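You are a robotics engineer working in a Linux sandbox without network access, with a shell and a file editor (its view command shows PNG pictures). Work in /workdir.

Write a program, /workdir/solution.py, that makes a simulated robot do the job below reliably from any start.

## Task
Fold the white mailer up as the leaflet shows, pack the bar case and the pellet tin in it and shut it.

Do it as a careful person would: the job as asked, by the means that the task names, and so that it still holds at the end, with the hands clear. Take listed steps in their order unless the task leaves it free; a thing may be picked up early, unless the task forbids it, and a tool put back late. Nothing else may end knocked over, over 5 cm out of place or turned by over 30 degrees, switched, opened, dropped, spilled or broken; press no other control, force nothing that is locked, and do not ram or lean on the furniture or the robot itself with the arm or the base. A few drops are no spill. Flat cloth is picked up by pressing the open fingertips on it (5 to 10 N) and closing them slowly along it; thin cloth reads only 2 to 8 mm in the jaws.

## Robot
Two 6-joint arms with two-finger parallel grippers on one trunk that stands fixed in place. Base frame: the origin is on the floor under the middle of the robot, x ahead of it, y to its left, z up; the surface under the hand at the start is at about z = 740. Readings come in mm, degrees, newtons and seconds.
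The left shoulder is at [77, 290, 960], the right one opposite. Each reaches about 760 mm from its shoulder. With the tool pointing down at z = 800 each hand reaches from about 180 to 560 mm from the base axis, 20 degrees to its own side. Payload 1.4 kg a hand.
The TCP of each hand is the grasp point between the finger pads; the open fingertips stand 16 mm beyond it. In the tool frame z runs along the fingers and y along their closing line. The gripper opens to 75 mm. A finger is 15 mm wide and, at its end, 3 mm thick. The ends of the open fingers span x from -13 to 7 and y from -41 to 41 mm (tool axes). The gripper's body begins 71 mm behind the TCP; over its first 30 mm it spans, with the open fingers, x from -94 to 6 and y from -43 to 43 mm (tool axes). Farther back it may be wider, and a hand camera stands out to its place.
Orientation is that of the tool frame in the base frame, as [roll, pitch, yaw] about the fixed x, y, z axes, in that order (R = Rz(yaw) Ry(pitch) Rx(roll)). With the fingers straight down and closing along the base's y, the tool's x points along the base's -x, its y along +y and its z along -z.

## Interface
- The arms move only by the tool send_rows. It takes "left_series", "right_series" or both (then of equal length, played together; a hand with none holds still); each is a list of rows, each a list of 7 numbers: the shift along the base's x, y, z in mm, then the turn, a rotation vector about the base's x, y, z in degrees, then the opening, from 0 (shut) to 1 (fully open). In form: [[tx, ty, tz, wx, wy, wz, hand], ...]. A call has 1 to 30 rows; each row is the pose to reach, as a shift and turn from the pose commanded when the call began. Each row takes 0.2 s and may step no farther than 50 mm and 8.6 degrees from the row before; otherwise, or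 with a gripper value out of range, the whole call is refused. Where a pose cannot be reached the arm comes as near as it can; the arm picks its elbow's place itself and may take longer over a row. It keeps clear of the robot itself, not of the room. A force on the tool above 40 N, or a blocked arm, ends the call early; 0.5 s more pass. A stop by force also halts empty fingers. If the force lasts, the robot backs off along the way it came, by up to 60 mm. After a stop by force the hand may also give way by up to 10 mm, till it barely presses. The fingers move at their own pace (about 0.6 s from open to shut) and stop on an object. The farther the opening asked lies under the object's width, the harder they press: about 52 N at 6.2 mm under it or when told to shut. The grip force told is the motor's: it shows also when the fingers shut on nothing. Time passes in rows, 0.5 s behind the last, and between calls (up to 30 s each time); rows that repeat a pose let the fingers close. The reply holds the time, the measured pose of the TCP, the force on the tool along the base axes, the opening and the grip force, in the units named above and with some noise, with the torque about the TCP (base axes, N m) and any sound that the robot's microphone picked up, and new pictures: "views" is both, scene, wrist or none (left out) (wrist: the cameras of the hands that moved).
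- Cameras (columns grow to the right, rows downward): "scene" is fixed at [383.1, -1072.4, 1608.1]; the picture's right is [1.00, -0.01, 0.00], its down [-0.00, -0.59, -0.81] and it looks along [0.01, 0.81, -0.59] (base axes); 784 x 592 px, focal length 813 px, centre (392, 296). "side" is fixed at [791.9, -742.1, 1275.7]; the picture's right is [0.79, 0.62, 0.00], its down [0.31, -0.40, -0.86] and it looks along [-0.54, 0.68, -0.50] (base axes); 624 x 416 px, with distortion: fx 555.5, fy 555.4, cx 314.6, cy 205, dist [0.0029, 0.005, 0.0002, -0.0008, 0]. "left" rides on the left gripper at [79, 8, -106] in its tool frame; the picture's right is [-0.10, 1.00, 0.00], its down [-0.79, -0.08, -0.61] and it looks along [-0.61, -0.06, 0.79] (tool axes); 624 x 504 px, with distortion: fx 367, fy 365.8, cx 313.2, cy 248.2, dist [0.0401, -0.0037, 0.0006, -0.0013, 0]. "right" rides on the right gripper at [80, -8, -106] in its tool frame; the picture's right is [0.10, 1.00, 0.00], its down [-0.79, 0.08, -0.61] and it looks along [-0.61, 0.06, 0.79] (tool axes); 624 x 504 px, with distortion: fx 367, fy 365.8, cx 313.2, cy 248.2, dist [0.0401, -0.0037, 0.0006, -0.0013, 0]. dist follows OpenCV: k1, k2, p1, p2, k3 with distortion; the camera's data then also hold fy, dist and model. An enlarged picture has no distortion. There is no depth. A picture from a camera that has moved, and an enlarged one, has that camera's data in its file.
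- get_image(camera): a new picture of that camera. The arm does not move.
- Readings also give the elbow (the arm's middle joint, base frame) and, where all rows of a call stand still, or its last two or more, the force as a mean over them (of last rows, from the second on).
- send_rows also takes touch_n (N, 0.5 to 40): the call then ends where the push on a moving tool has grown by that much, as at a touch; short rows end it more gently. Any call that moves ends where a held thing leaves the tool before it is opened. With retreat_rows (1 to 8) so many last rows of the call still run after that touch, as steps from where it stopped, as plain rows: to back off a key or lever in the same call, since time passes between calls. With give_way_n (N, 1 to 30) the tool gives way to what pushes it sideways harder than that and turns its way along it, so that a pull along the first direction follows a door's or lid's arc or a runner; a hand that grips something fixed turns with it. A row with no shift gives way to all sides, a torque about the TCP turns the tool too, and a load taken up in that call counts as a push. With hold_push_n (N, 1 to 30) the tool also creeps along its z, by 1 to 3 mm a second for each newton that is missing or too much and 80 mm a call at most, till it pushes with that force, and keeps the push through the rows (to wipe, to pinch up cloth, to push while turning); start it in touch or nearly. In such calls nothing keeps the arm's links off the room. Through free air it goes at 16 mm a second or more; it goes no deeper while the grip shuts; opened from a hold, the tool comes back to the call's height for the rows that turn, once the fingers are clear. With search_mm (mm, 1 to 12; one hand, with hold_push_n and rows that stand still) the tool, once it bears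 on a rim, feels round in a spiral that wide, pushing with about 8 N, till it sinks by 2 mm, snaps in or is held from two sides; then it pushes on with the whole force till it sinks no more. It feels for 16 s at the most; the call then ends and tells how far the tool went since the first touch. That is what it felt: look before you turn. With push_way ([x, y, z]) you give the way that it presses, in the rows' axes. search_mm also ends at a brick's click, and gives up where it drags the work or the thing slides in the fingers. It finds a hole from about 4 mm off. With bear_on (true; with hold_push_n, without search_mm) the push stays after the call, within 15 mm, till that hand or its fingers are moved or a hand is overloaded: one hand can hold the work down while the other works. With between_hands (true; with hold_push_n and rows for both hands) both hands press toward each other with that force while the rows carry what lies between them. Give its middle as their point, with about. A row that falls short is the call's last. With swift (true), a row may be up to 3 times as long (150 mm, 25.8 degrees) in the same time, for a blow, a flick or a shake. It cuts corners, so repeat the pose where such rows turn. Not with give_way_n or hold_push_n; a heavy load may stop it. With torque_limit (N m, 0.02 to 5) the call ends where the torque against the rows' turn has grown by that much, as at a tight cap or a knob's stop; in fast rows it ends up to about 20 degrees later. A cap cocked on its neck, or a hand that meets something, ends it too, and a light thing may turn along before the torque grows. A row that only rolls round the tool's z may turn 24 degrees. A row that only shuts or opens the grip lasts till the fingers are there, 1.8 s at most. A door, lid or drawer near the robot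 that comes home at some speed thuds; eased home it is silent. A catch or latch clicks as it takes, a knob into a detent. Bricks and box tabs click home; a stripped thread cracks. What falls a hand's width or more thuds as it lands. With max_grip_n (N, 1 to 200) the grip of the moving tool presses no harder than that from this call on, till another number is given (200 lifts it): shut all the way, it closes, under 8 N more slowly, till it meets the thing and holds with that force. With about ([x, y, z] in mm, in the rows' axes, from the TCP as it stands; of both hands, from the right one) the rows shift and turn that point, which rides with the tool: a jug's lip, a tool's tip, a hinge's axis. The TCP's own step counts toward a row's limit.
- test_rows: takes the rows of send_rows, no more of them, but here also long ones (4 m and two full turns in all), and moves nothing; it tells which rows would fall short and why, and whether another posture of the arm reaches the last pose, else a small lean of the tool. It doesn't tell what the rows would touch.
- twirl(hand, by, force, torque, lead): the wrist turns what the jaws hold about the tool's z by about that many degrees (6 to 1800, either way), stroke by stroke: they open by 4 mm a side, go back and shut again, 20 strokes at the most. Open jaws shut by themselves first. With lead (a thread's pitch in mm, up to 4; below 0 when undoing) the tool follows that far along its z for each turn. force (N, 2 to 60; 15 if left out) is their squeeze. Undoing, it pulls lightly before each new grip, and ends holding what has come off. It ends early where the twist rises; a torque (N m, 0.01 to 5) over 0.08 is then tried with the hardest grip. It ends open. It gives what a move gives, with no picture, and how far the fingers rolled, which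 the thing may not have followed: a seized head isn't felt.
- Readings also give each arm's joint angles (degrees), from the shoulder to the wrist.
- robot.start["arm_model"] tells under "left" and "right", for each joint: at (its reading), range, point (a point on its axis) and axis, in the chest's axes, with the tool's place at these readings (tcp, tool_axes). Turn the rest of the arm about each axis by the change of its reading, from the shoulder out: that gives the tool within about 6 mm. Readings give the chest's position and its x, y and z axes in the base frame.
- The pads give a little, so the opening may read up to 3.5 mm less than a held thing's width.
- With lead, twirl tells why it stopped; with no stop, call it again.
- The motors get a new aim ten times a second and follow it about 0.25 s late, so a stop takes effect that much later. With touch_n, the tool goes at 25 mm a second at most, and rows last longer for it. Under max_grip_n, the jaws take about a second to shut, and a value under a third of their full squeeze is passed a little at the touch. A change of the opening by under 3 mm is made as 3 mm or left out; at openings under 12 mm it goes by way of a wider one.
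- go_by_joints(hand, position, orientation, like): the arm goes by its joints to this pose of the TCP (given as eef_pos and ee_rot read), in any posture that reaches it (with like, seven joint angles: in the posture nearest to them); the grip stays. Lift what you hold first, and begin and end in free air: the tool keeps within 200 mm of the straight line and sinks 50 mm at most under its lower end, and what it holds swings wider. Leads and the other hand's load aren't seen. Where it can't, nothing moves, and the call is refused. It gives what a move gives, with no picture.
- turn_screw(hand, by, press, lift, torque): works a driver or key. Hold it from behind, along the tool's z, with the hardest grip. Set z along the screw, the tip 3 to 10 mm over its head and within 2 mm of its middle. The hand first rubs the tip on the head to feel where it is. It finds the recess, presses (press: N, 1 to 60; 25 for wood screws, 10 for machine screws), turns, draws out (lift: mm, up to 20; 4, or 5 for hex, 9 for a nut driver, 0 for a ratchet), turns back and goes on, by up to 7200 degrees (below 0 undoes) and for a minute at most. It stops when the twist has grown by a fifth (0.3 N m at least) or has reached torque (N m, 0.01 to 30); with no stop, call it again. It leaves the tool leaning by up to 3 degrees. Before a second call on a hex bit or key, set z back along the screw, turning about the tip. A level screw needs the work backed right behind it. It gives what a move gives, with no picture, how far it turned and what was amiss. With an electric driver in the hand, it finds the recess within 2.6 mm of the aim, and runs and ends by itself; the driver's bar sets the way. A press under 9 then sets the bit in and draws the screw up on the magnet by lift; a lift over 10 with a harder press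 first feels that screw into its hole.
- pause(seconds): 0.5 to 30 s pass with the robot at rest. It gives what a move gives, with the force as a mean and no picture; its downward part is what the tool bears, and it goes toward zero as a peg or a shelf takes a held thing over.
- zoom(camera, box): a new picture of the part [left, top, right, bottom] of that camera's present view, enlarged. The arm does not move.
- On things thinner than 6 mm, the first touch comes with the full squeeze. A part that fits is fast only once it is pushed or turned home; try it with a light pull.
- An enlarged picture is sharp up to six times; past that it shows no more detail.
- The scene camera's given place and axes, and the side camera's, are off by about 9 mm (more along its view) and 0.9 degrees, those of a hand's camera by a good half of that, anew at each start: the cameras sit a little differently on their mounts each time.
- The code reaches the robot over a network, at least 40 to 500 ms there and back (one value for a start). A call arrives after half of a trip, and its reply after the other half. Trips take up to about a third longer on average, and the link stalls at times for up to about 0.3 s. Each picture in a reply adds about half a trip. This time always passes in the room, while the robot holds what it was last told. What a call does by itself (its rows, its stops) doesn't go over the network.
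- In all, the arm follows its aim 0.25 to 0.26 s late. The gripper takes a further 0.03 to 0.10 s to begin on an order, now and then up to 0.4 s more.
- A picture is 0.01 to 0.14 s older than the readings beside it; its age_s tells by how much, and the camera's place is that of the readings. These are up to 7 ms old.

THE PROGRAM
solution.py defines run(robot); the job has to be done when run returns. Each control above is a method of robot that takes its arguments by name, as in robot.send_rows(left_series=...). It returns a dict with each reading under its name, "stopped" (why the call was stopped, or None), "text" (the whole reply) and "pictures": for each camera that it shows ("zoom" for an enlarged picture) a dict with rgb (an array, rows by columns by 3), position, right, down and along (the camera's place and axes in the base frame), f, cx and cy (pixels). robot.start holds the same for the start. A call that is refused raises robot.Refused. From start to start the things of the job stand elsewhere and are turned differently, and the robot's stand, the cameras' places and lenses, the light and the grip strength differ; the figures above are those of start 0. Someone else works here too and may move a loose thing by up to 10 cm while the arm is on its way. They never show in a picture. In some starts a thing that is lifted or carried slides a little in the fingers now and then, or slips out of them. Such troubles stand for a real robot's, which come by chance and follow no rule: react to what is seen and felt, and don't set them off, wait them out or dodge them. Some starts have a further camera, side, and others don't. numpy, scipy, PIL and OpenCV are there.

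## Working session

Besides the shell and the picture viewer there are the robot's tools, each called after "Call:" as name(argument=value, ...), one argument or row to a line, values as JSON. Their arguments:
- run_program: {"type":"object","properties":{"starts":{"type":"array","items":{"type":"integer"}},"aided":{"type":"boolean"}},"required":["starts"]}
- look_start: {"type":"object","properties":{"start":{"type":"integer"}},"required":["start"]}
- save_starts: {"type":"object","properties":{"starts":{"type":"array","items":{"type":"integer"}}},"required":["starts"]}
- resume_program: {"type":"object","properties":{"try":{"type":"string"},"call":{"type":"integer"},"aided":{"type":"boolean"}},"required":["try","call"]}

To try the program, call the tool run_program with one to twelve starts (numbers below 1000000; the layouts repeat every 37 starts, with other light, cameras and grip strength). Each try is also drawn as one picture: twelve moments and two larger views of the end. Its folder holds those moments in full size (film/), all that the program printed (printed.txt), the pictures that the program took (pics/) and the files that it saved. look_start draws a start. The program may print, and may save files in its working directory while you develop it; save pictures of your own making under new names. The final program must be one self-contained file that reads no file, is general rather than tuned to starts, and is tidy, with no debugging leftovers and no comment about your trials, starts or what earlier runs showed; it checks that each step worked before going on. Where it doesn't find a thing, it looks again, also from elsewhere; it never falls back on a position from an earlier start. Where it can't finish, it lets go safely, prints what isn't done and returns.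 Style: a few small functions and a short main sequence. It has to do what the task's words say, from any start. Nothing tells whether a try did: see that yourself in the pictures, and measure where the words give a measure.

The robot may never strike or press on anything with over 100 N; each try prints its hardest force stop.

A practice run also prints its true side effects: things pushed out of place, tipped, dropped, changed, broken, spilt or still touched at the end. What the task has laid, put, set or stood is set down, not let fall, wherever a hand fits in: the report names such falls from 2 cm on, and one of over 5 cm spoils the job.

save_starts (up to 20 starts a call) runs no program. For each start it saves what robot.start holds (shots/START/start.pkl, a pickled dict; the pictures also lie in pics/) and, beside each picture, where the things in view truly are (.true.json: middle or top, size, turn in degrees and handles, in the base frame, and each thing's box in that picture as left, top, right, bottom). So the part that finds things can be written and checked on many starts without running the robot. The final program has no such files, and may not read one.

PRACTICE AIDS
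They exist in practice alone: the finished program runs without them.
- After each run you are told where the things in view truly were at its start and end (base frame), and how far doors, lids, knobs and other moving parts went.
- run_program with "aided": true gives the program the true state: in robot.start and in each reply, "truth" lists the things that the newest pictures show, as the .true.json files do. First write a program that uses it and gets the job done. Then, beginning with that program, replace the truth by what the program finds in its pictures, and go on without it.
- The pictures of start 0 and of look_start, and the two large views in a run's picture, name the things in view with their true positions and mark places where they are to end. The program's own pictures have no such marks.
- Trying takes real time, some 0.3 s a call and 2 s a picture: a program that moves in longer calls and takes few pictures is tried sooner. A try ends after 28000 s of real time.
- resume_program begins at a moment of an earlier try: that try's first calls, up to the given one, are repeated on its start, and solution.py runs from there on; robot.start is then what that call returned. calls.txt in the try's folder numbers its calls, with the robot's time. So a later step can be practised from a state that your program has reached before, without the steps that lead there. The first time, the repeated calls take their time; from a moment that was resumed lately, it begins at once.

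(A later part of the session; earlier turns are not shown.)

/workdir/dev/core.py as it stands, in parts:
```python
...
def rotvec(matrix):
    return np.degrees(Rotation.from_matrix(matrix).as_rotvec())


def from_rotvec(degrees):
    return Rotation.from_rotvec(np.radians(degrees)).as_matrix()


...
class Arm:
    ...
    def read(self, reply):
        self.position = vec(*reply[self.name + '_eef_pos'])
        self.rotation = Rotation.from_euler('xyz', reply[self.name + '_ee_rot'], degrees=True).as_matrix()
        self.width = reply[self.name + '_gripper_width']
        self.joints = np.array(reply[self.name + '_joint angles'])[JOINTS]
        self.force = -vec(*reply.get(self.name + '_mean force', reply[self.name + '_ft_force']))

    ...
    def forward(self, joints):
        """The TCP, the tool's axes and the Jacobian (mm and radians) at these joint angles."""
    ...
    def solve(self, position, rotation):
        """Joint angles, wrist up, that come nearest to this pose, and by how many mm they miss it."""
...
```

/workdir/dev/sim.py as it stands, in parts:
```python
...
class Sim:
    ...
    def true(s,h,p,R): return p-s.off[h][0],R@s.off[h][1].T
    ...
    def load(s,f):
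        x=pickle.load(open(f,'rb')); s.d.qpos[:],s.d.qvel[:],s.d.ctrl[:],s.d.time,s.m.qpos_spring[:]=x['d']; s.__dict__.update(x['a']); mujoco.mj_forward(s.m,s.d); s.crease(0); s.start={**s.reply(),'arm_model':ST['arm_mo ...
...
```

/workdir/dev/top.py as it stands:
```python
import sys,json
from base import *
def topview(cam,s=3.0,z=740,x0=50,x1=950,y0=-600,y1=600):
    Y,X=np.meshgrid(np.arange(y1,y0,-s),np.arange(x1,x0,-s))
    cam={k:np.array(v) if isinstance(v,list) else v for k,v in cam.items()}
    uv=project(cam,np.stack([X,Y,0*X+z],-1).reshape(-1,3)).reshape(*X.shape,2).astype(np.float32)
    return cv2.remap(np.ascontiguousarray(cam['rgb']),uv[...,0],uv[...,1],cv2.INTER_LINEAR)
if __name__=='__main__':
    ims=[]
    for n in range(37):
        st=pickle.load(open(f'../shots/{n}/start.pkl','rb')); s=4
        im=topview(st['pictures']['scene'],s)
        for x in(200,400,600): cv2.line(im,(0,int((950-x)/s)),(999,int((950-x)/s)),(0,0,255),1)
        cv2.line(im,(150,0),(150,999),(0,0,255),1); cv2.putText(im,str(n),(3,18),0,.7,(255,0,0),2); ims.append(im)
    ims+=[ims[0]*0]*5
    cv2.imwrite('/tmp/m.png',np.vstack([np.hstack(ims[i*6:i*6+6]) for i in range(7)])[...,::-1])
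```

```bash
cd /workdir/dev; cat model.py; cat steps.py; cat truthsee.py; cat x1.py; cat mk.sh; cat logrobot.py
```

```text
# ---------------------------------------------------------------- the mailer

def mirrored(points, x=1, y=1):
    return [(px * x, py * y) for px, py in points]


def both_halves(points, x=1, y=1):
    return points + mirrored(points, x, y)[::-1]


def panel_table():
    """Name: parent, a point of the crease, the way out from it, outline. Flat blank, mm, x to the right, y to the lid."""
    notch = [(11 * cos(a), 11 * sin(a) - 115) for a in (0, 35, 70)]
    tuck = [(57.5 + 25 * cos(a), 250 + 25 * sin(a)) for a in (0, 22, 45, 68, 90)]
    ear = [(95, 57.5), (141, 57.5), (145, 61.5), (145, 97.5), (120, 111.5), (95, 113)]
    wing = [(86.8, 118.5), (97, 120.5), (110, 127.5), (122, 138.5), (139, 162.5), (139, 195.5), (86.8, 213.5)]
    inner = [(166.1, 51.5), (225, 48.7), (225, 38.5), (228, 37), (228, 20), (225, 18.5)]
    table = {'base': (None, (0, 0), (1, 0), both_halves([(98.2, -54), (98.2, 54)], x=-1)),
             'front wall': ('base', (0, -54), (0, -1), both_halves([(95, -54), (95, -115)] + notch, x=-1)),
             'back wall': ('base', (0, 54), (0, 1), both_halves([(95, 54), (95, 115)], x=-1)),
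             'lid': ('back wall', (0, 115), (0, 1), both_halves([(86.8, 115), (86.8, 219.5)], x=-1)),
             'tuck flap': ('lid', (0, 219.5), (0, 1), both_halves([(82.5, 219.5)] + tuck, x=-1))}
    for side, s in ('right', 1), ('left', -1):
        for name, parent, y, outline in (
                ('front ear', 'front wall', -85, mirrored(ear, y=-1)), ('back ear', 'back wall', 85, ear),
                ('lid wing', 'lid', 166, wing), ('outer wall', 'base', 0, both_halves([(98.2, 55.5), (159.3, 55.5)], y=-1)),
                ('wall top', side + ' outer wall', 0, both_halves([(159.3, 52), (166.1, 52)], y=-1)),
                ('inner wall', side + ' wall top', 0, both_halves(inner, y=-1))):
            table[f'{side} {name}'] = (parent, (outline[0][0] * s, y), (s, 0), mirrored(outline, x=s))
    return table


PANELS = panel_table()
SLOTS = [mirrored([(89.5, 17), (94, 17), (94, 40), (89.5, 40)], x, y) for x in (1, -1) for y in (1, -1)]


# ---------------------------------------------------------------- moves

def shifted(aim, by):
    return aim._replace(point=aim.point + by, force=NONE, torque=NONE)


def raised(aim, by):
    return shifted(aim, by * UP)


def rest_aim(arm):
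    return Aim(vec(340, 290 * arm.side, 930), tool(heading(180)), 75)


def press(rig, arm, aim, height=30):
    """Comes down from above and leans on the aim."""
    rig.move(arm, raised(aim, height), raised(aim, 15), raised(aim, 1), aim._replace(force=aim.force / 2), aim)


def lift_off(rig, arm, by=40):
    rig.move(arm, raised(arm.aim, 2), raised(arm.aim, by))


class Crease:
    """A crease through point; out is the way that its flap lies before folding, toward the way that it folds."""

    def __init__(self, point, out, toward=UP):
        self.point, self.out, self.toward = point, out, toward
        self.axis = np.cross(out, toward)

    def along(self, angle):
        return cos(angle) * self.out + sin(angle) * self.toward

    def at(self, angle, radius):
        return self.point + radius * self.along(angle)

    def hand(self, angle):
        """Tool axes with the fingers along the flap at this angle, pointing at the crease, and the camera toward the robot."""
        x, z = -np.sign(self.axis[0]) * self.axis, -self.along(angle)
        return np.column_stack([x, np.cross(z, x), z])

    @property
    def outer_finger(self):
        return 1 if self.hand(90)[:, 1] @ self.out > 0 else -1

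    def push(self, angle, radius, axes, force, width=0, finger=0):
        """A fingertip on the flap's outer face, pushing square to it."""
        normal = self.along(angle + 90)
        return Aim(self.at(angle, radius) - 4 * normal, axes, width, force * normal, finger)


def carry_edge(rig, arm, crease, length, thrust, lift, top):
    """Nothing fits under a flat flap: a finger pushes against its edge and takes it up by friction."""
    aim = Aim(crease.at(0, length + 10) - 1.5 * UP, crease.hand(73), 75, -3 * UP, crease.outer_finger)
    press(rig, arm, aim)
    level = arm.tip(aim.finger)[2] - crease.point[2]
    edge = lambda angle, force: aim._replace(point=crease.at(angle, length) + level * UP, force=force)
    rig.move(arm, edge(0, -thrust * crease.out - 3 * UP), step=10)
    status(rig, 'pushed')
    arc = lambda a: edge(a, -thrust * crease.along(a) + lift * min(1, a / 15) * crease.along(a + 90))
    rig.move(arm, *map(arc, np.linspace(0, top, 7)[1:]), step=10)
    status(rig, 'carried')
    rig.move(arm, edge(top, NONE), shifted(arm.aim, 20 * crease.along(top)), step=20)


def get_under(rig, arm, crease, length, depth, width, push):
    """Slides a finger along the table, in under the raised edge of a flap."""
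    aim = Aim(crease.at(0, length + 15) - 0.5 * UP, crease.hand(32), width, -2 * UP, crease.outer_finger if width else 0)
    rig.move(arm, raised(aim, 50))
    press(rig, arm, aim)
    aim = aim._replace(point=crease.at(0, length - depth) - 0.5 * UP, force=-2 * UP - (1.5 + push) * crease.out)
    rig.move(arm, aim, step=15)
    status(rig, 'under')


def sweep_over(rig, arm, crease, first, extra):
    """Pushes a wall over till it lies on the base, so that it springs back to upright."""
    hand = lambda a: crease.hand(np.interp(a, (50, 110, 170), (32, 50, 68)))
    for angles in range(first, 111, 10), range(120, 151, 10), (160, 170, 175):
        rig.move(arm, *[crease.push(a, 45, hand(a), np.interp(a, (90, 120, 170), (5.4, 5.4 + extra, 10 + extra))) for a in angles], step=12)
        status(rig, 'swept')
    rig.move(arm, *[crease.push(a, 45, hand(a), max(0, 4 * (a - 90) / 80)) for a in (165, 140, 120, 100, 80, 60)], step=20)


def crack_lid(rig):
    box, holder, worker = locate(rig), rig.right, rig.left
    front, lid = Crease(box.at(30, -54, 1.5), -box.y), Crease(box.at(0, 115, 1.5), box.y)
    hold = Aim(box.at(0, 20, 3), front.hand(65), 0, -22 * UP + 3 * box.y)
    rig.swing((worker, Aim(box.at(0, 285, 50), lid.hand(73), 75, finger=lid.outer_finger)), (holder, raised(hold, 50)))
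    press(rig, holder, hold)
    carry_edge(rig, worker, lid, 160, 9, 1.4, 52)
    lift_off(rig, holder, 60)
    status(rig, 'gap', 'scene')


def fold_front(rig):
    box, holder, worker = locate(rig), rig.left, rig.right
    front, back = Crease(box.at(30, -54, 1.5), -box.y), Crease(box.at(0, 54, 1.5), box.y)
    tip = Aim(box.at(0, 165, 3), back.hand(85), 0, -5 * UP)
    rig.move(holder, raised(holder.aim, 20))
    rig.swing((worker, Aim(box.at(30, -150, 50), front.hand(32))), (holder, raised(tip, 90)))
    press(rig, holder, tip, 50)
    status(rig, 'tipped')
    get_under(rig, worker, front, 61, 20, 0, 0)
    hold = Aim(box.at(20, 32, 3), back.hand(58), 0, -20 * UP - 2 * box.y)
    rig.move(holder, raised(tip, 2), raised(tip, 70), raised(hold, 60))
    status(rig, 'dropped')
    press(rig, holder, hold)
    status(rig, 'held')
    sweep_over(rig, worker, front, 20, 0)
    lift_off(rig, holder, 60)
    status(rig, 'front free', 'scene')


def fold_back(rig):
    box, holder, worker = locate(rig), rig.right, rig.left
    front, back = Crease(box.at(30, -54, 1.5), -box.y), Crease(box.at(0, 54, 1.5), box.y)
    hold = Aim(box.at(0, -20, 3), front.hand(67), 0, -22 * UP + 3 * box.y)
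    rig.together({holder: [raised(holder.aim, 70), raised(hold, 85)], worker: [raised(worker.aim, 50), Aim(box.at(0, 300, 100), back.hand(32))]})
    press(rig, holder, hold)
    get_under(rig, worker, back, 221, 25, 36, 0)

    def gripped(wall, lid, force=0, width=0, radius=86):
        return Aim(back.at(wall, 61) + radius * back.along(lid), back.hand(lid), width, force * back.along(lid + 90))

    rig.move(worker, gripped(5, 32, 1, 24, 130), gripped(5, 32, 1, 24), step=20)
    status(rig, 'around')
    rig.move(worker, gripped(5, 32, 1), hold=3)
    status(rig, 'gripped')
    for walls in (20, 35, 50), (65, 80, 95):
        rig.move(worker, *[gripped(a, a + 22 - a / 8, 2) for a in walls], step=20)
        status(rig, 'wall up')
    rig.move(worker, *[gripped(a, a + 15) for a in (80, 65, 50)], gripped(50, 65, 0, 30), gripped(50, 65, 0, 30, 175))
    status(rig, 'let go')
    rig.move(worker, Aim(back.at(35, 260), back.hand(45)), Aim(back.at(10, 200), back.hand(32)), back.push(20, 75, back.hand(32), 0), back.push(35, 47, back.hand(32), 0))
    status(rig, 'under wall')
    sweep_over(rig, worker, back, 50, 5)
    lift_off(rig, holder, 90)
    status(rig, 'back free', 'scene')


# ---------------------------------------------------------------- (aided) seeing
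TRUTH = {}
_note = Rig.note


def _take(reply):
    for x in reply.get('truth') or []:
        TRUTH[x['name'].replace('white mailer ', '')] = x


def note(self, reply):
    _take(reply)
    return _note(self, reply) if 'left_eef_pos' in reply else reply


Rig.note = note


class Box:
    def __init__(self, x, y, yaw):
        self.centre, self.yaw = vec(x, y, TABLE), yaw
        self.axes = turn(UP, yaw)
        self.x, self.y = self.axes.T[:2]

    def at(self, x, y, z=0):
        return self.centre + self.axes @ vec(x, y, z)


def locate(rig):
    if not TRUTH:
        _take(rig.robot.start)
    m = TRUTH['white mailer']
    return Box(*m['centre'][:2], m['yaw'])


def status(rig, tag, camera=None):
    if camera:
        rig.note(rig.robot.get_image(camera=camera))
    m, box = TRUTH['white mailer'], locate(rig)
    short = lambda n: ''.join(w[0] for w in n.split()).upper() if ' ' in n else n
    f = lambda v: ','.join(f'{x:.0f}' for x in v)
    print(f"{tag}: box {f(m['centre'][:2])},{m['yaw']:.0f} tilt {m['tilt']:.0f} |",
          ' '.join(f"{short(k)}{v['now']:.0f}" for k, v in TRUTH.items() if abs(v.get('now', 0)) > 2.5), '|',
          *[f"{a.name[0].upper()} {f(box.axes.T @ (a.tip(a.aim.finger) - box.centre))} F {f(box.axes.T @ a.force)} w{a.width:.0f}" for a in (rig.left, rig.right) if a.position[2] < 960 and abs(a.position[1]) < 330],
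          *(rig.robot.report() if 'Sim' in globals() else ()))
    if 'Sim' in globals():
        rig.robot.snap(tag)


def run(robot):
    rig = Rig(robot)
    crack_lid(rig)
    fold_front(rig)
    fold_back(rig)
#!/bin/bash
cd /workdir/dev; cat "$@" > /workdir/solution.py; python3 -m py_compile /workdir/solution.py
import time, pickle
class LogRobot:
    """development only: keeps every call and reply (without pixels) in log.pkl"""
    def __init__(s,r):
        s._r=r; s.start=r.start; s.Refused=r.Refused; s.log=[('start',{},s._strip(r.start),time.time())]
    def _strip(s,r):
        r={k:v for k,v in r.items()}
        if 'pictures' in r: r['pictures']={c:{k:v for k,v in p.items() if k!='rgb'} for c,p in r['pictures'].items()}
        return r
    def save(s):
        with open('log.pkl','wb') as f: pickle.dump(s.log,f)
    def __getattr__(s,n):
        f=getattr(s._r,n)
        def call(**k):
            r=f(**k); s.log.append((n,k,s._strip(r),time.time()))
            return r
        return call
_run=run
def run(robot):
    lr=LogRobot(robot)
    try: _run(lr)
    finally: lr.save()
```

View /workdir/start0/pics/000_scene.png

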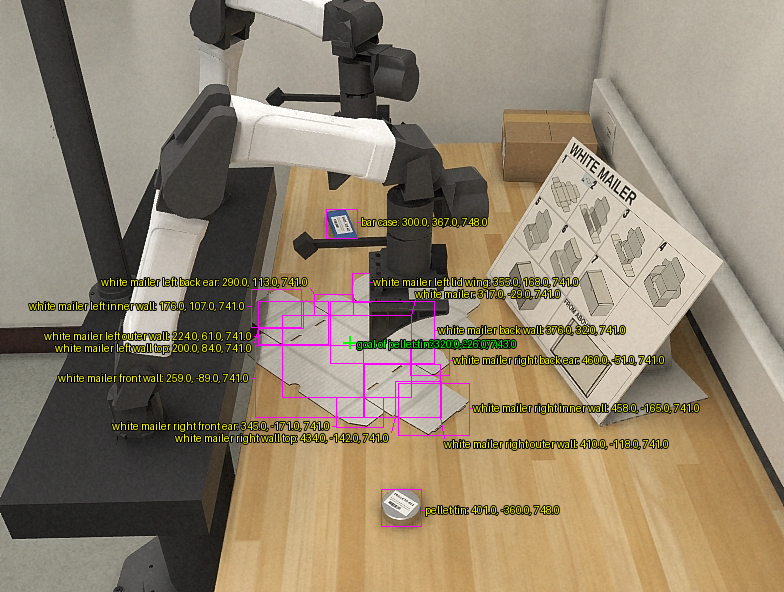

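```bash
cd /workdir; ls runs/017_start11 runs/017_start11/pics runs/017_start11/film runs/016_start31/pics | head -80; ls runs/018_start11/pics | head -20; cat dev/mont.py; cat runs/018_start11/pics/000_scene.true.json | head -c 1500
```

```text
runs/016_start31/pics:
000_left.json
000_left.png
000_right.json
000_right.png
000_scene.json
000_scene.png
000_side.json
000_side.png
020_scene.json
020_scene.png
044_scene.json
044_scene.png

runs/017_start11:
calls.txt
film
film.png
log.pkl
pics
printed.txt
solution.py

runs/017_start11/film:
00_0s.png
01_6s.png
02_12s.png
03_12s.png
04_16s.png
05_22s.png
06_28s.png
07_34s.png
08_40s.png
09_40s.png
10_42s.png
11_43s.png

runs/017_start11/pics:
000_left.json
000_left.png
000_right.json
000_right.png
000_scene.json
000_scene.png
000_side.json
000_side.png
010_scene.json
010_scene.png
028_scene.json
028_scene.png
000_left.json
000_left.png
000_right.json
000_right.png
000_scene.json
000_scene.png
000_side.json
000_side.png
003_right.json
003_right.png
005_right.json
005_right.png
008_right.json
008_right.png
010_right.json
010_right.png
013_right.json
013_right.png
015_right.json
015_right.png
import sys
from PIL import Image
def mont(files,out='/tmp/m.png',cols=3,w=620):
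    ims=[Image.open(f).convert('RGB') for f in files]
    ims=[i.resize((w,int(i.height*w/i.width)),Image.LANCZOS) for i in ims]
    h=max(i.height for i in ims); rows=(len(ims)+cols-1)//cols
    W=Image.new('RGB',(w*cols,h*rows))
    for k,i in enumerate(ims): W.paste(i,(w*(k%cols),h*(k//cols)))
    W.save(out)
if __name__=='__main__': mont(sys.argv[3:],cols=int(sys.argv[1]),w=int(sys.argv[2]))cat: runs/018_start11/pics/000_scene.true.json: No such file or directory
```

```bash
cd /workdir; python3 dev/mont.py 2 624 runs/018_start11/pics/003_right.png runs/018_start11/pics/010_right.png runs/018_start13/pics/005_right.png $(ls runs/018_start13/pics/*zoom*.png | head -1); ls runs/018_start13/pics/*zoom*; cat runs/018_start13/pics/*zoom*.json; python3 -c "
import json;d=json.load(open('shots/0/pics/000_scene.true.json'));print(str(d)[:2500])"
```

```text
runs/018_start13/pics/123_zoom.json
runs/018_start13/pics/123_zoom.png
{"position": [150.6, -1201.2, 1830.0], "right": [0.9721, -0.2344, 0.0], "down": [-0.1406, -0.5831, -0.8001], "along": [0.1876, 0.7778, -0.5999], "f": 1770.0, "cx": 418.1, "cy": 165.4, "age_s": 0.063}{'time_s': 0.0, 'things': [{'name': 'white mailer', 'centre': [317.0, -29.0, 741.0], 'size': [196.0, 108.0, 3.0], 'yaw': -44.0, 'tilt': 0, 'foot_top_z': [740.0, 743.0], 'box': [282, 315, 411, 397]}, {'name': 'bar case', 'centre': [300.0, 367.0, 748.0], 'size': [126.0, 43.0, 17.0], 'yaw': -77.0, 'tilt': 0, 'foot_top_z': [740.0, 757.0], 'box': [326, 209, 357, 238]}, {'name': 'white mailer inside', 'top': [320.0, -26.0, 743.0], 'size': [152.0, 81.0], 'yaw': -44.0}, {'name': 'pellet tin', 'centre': [401.0, -360.0, 748.0], 'size': [52.0, 52.0, 17.0], 'yaw': -40.0, 'tilt': 0, 'foot_top_z': [740.0, 757.0], 'box': [381, 489, 421, 526]}, {'name': 'white mailer right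 front ear', 'centre': [345.0, -171.0, 741.0], 'handles': [[361.0, -181.0, 741.0]], 'moves': 'turns', 'axis': [-0.69, -0.72, 0.0], 'pivot': [326.0, -156.0, 741.0], 'now': -0.0, 'shut_open': [90.0, 0.0], 'box': [336, 397, 383, 427]}, {'name': 'white mailer right wall top', 'centre': [434.0, -142.0, 741.0], 'moves': 'turns', 'axis': [-0.69, -0.72, 0.0], 'pivot': [432.0, -139.0, 741.0], 'now': 0.0, 'shut_open': [90.0, 0.0], 'box': [395, 381, 441, 417]}, {'name': 'white mailer right outer wall', 'centre': [410.0, -118.0, 741.0], 'moves': 'turns', 'axis': [-0.69, -0.72, 0.0], 'pivot': [388.0, -97.0, 741.0], 'now': -0.0, 'shut_open': [90.0, 0.0], 'box': [364, 364, 440, 417]}, {'name': 'white mailer right inner wall', 'centre': [458.0, -165.0, 741.0], 'handles': [[474.0, -180.0, 741.0]], 'moves': 'turns', 'axis': [-0.69, -0.72, 0.0], 'pivot': [437.0, -144.0, 741.0], 'now': 0.0, 'shut_open': [90.0, 0.0], 'box': [398, 383, 469, 435]}, {'name': 'white mailer left back ear', 'centre': [290.0, 113.0, 741.0], 'handles': [[274.0, 123.0, 741.0]], 'moves': 'turns', 'axis': [0.69, 0.72, 0.0], 'pivot': [308.0, 98.0, 741.0], 'now': 0.0, 'shut_open': [90.0, 0.0], 'box': [314, 294, 353, 315]}, {'name': 'white mailer left lid wing', 'centre': [355.0, 168.0, 741.0], 'handles': [[347.0, 191.0, 741.0]], 'moves': 'turns', 'axis': [0.69, 0.72, 0.0], 'pivot': [370.0, 151.0, 741.0], 'now': 0.0, 'shut_open': [90.0, 0.0], 'box': [352, 273, 369, 302]}, {'name': 'white mailer front wall', 'centre': [259.0, -89.0, 741.0], 'moves': 'turns', 'axis': [-0.72, 0.69, 0.0], 'pivot': [280.0, -68.0, 741.0], 'now': 0.0, 'shut_open': [90.0, 0.0], 'box': [255, 345, 363, 417]}, {'name': 'white mailer right back ear', 'centre': [460.0, -51.0, 741.0], 'handles': [[471.0, -67.0, 741.0]], 'moves': 'turns', 'axis': [-0.69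, -0.72, 0.0], 'pivot': [445.0, -3
```

View /tmp/m.png

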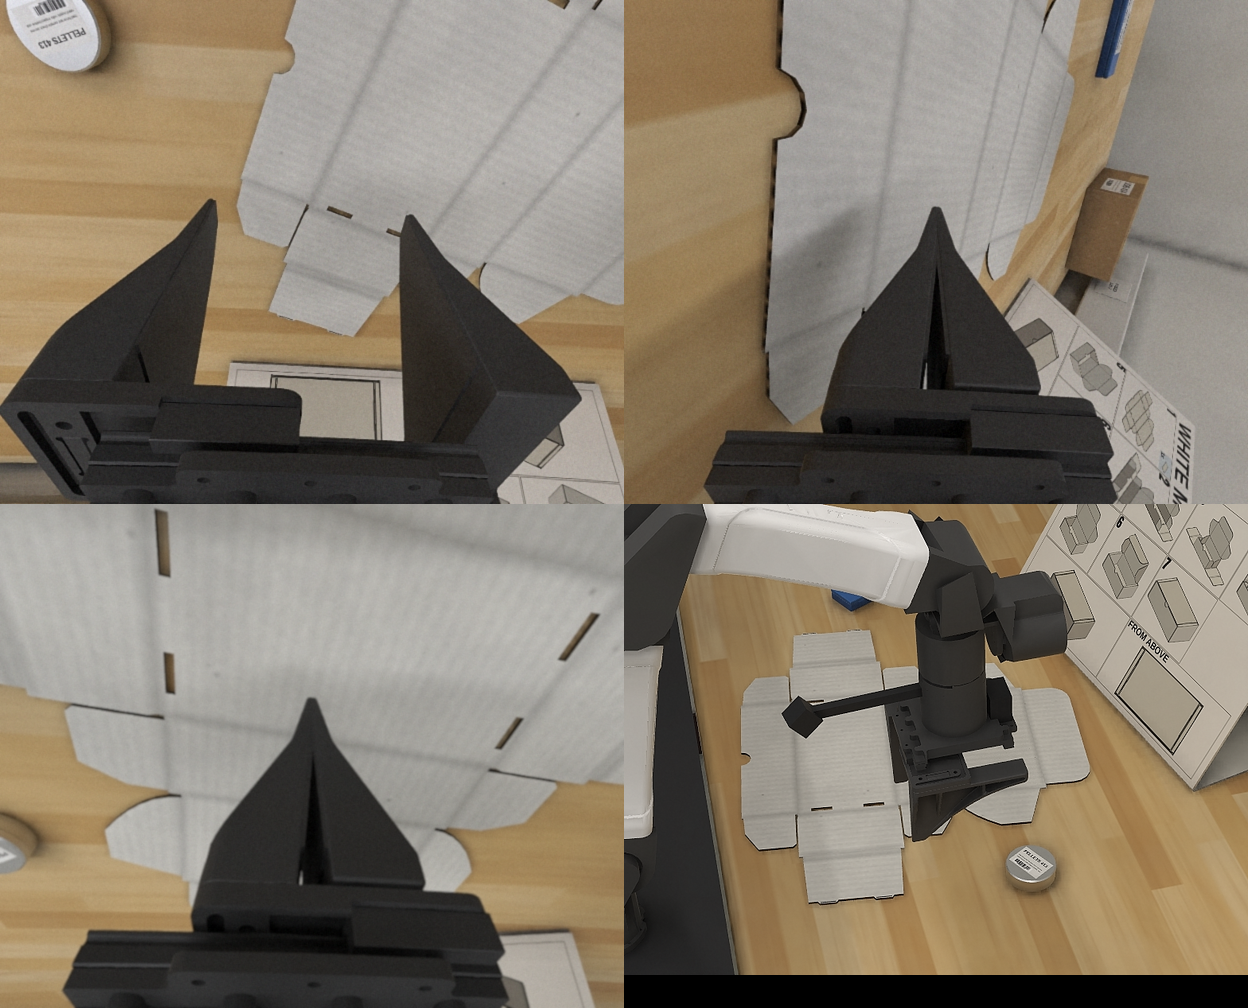

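```bash
cd /workdir/dev; cat > /tmp/a.py <<'E'
import pickle,sys
exec(open('core.py').read())
np.set_printoptions(precision=2,suppress=True,linewidth=200)
for d in '018_start11','018_start13':
  L=pickle.load(open(f'../runs/{d}/log.pkl','rb')); st=L[0][2]
  for h in 'left','right':
    a=Arm(h,st); cmd=(a.position,a.rotation); out=[]; fk=[]; qprev=a.joints
    for n,k,r,t in L[1:]:
        if n!='send_rows' or h+'_series' not in k: continue
        rows=np.array(k[h+'_series']); P=[(cmd[0]+x[:3],from_rotvec(x[3:6])@cmd[1]) for x in rows]; Q=np.array([qprev]+[a.solve(*p)[0] for p in P]); cmd=P[-1]; a.read(r); qprev=Q[-1]
        p,R,_=a.forward(a.joints); fk.append(np.r_[p-a.position,rotvec(R@a.rotation.T)])
        if a.position[2]>785 and len(rows)>2 and len(rows)<30: out.append(np.r_[Q[-1]-a.joints,Q[-1]-Q[-3],cmd[0]-a.position])
    o=np.array(out); print(d,h,'fk',np.abs(fk).max(0),len(o))
    for j in range(6):
        print('  J',j+1,'pos',o[o[:,6+j]>.7,j].round(2),'neg',o[o[:,6+j]<-.7,j].round(2))
    print('  pos err rms',np.sqrt((o[:,12:]**2).mean(0)),o[:,12:].mean(0))
E
python3 /tmp/a.py
```

```text
018_start11 left fk [0.53 0.57 0.55 0.1  0.11 0.12] 20
  J 1 pos [-0.29  0.31  0.04  0.19] neg [-0.72 -0.28 -0.21  0.24 -0.07 -0.35 -0.38 -0.28  0.18]
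  J 2 pos [ 0.6  -0.34  0.43  0.45 -0.01  0.38  0.3   0.23  0.46  0.33] neg [-0.65 -0.77 -0.48 -0.36 -0.35 -0.6  -0.  ]
  J 3 pos [-0.2   0.07  0.46 -0.2   0.41  0.51  0.67  0.26] neg [ 0.83  0.4   0.24 -0.11 -0.26  0.02 -0.07 -0.57  0.03  0.47]
  J 4 pos [-0.19 -0.65 -0.06  0.28  0.15  0.05  0.13  0.31  0.22 -0.1  -0.41] neg [ 0.19  0.19 -0.44  0.19 -0.41 -0.39 -0.51 -0.24]
  J 5 pos [0.37 0.4  0.5  0.4 ] neg [-0.29 -0.37 -0.49 -0.23 -0.2  -0.56 -0.39]
  J 6 pos [0.01 0.28 0.26 0.22 0.56] neg [-0.73 -0.31  0.35 -0.17 -0.38 -0.53 -0.31 -0.59 -0.31  0.17]
  pos err rms [1.02 1.46 2.16] [-0.27  0.63 -0.01]
018_start11 right fk [0.69 0.44 0.53 0.13 0.1  0.11] 19
  J 1 pos [0.2  0.23 0.3 ] neg [-0.04 -0.31 -0.29 -0.28 -0.35 -0.23 -0.05 -0.31 -0.43]
  J 2 pos [ 0.48  0.36  0.32 -0.    0.33  0.4   0.26  0.42  0.08  0.66] neg [-0.61 -0.46 -0.36 -0.06 -0.51 -0.09 -0.7 ]
  J 3 pos [-0.11  0.45  0.45  0.41  0.49 -0.21  0.45  0.71] neg [-1.01  0.66 -0.22 -0.06 -0.49 -0.13 -0.32  0.29 -1.   -0.34]
  J 4 pos [ 0.63 -0.37  0.19  0.21  0.39  0.07  0.19 -0.27  0.77  0.39 -0.21] neg [ 0.15 -0.48 -0.56 -0.68 -0.45  0.25 -0.28]
  J 5 pos [ 0.43  0.19  0.3  -0.  ] neg [-0.59 -0.33 -0.39 -0.67 -0.4  -0.51 -0.49]
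  J 6 pos [0.28 0.15 0.4  0.34 0.4 ] neg [-0.25 -0.19 -0.16 -0.54 -0.46 -0.1  -0.11 -0.55 -0.29 -0.73]
  pos err rms [1.13 1.16 2.14] [-0.17 -0.23  0.22]
018_start13 left fk [0.59 0.68 0.5  0.09 0.11 0.1 ] 20
  J 1 pos [ 0.08 -0.22  0.02  0.29 -0.09] neg [-0.27 -0.23 -0.57 -0.49 -0.42 -0.2  -0.17 -0.32]
  J 2 pos [1.18 0.66 0.21 0.38 0.44 0.41 0.03 0.48 0.26] neg [-0.3  -0.56 -0.12 -0.5   0.17 -0.16  0.5  -0.3 ]
  J 3 pos [0.23 0.75 0.64 0.38 0.63 0.07 0.75 0.54] neg [-1.47 -0.86 -0.31 -0.22 -0.69 -0.09  0.23 -0.47 -0.53 -0.24 -0.17]
  J 4 pos [ 1.82  0.26  0.33  0.46 -0.12  0.21  0.27 -0.54 -0.03] neg [-0.03 -0.9  -0.67 -0.22 -0.48  0.09 -0.4  -0.67]
  J 5 pos [ 0.1   0.26 -0.    0.3 ] neg [-0.33 -0.55 -0.29 -0.4  -0.5  -0.42 -0.63]
  J 6 pos [ 0.18 -0.12  0.16 -0.21  0.15  0.2   0.55] neg [-0.09 -1.27 -0.71 -0.3  -0.55 -0.49 -0.22  0.01 -0.22]
  pos err rms [1.61 1.89 2.23] [ 0.35  0.57 -0.4 ]
018_start13 right fk [0.5  0.44 0.54 0.1  0.16 0.1 ] 19
  J 1 pos [0.18 0.27 0.1 ] neg [-0.31 -0.27  0.09 -0.12 -0.15 -0.22 -0.31 -0.25]
  J 2 pos [ 0.33  0.63  0.22  0.65  0.52  0.18  0.6   0.33 -0.07] neg [-0.38 -0.22 -0.43 -0.06 -0.18 -0.12  0.21]
  J 3 pos [0.09 0.46 0.37 0.44 0.15 0.89 0.26] neg [-0.82  0.09 -0.32 -0.59 -0.48 -0.36 -0.44 -0.42 -0.39 -0.63 -1.39]
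  J 4 pos [-0.5   0.28  0.41  0.16  0.38  0.49  0.35  0.86  0.98] neg [ 0.69 -0.12 -0.26 -0.28 -0.47 -0.57 -0.42 -0.36]
  J 5 pos [0.49 0.37 0.2  0.3 ] neg [-0.54 -0.27 -0.29 -0.21 -0.3  -0.53 -0.44]
  J 6 pos [0.2  0.24 0.32 0.48 0.42] neg [-0.33  0.15 -0.14 -0.12 -0.2  -0.1  -0.45 -0.43 -0.26]
  pos err rms [1.35 1.33 2.05] [ 0.16 -0.19  0.14]
```

```bash
cd /workdir/dev; python3 top.py; python3 -c "
import cv2;m=cv2.imread('/tmp/m.png');print(m.shape);cv2.imwrite('/tmp/m.png',cv2.resize(m[:225*4],None,fx=.85,fy=.85,interpolation=cv2.INTER_AREA))"
```

```text
(1575, 1800, 3)
```

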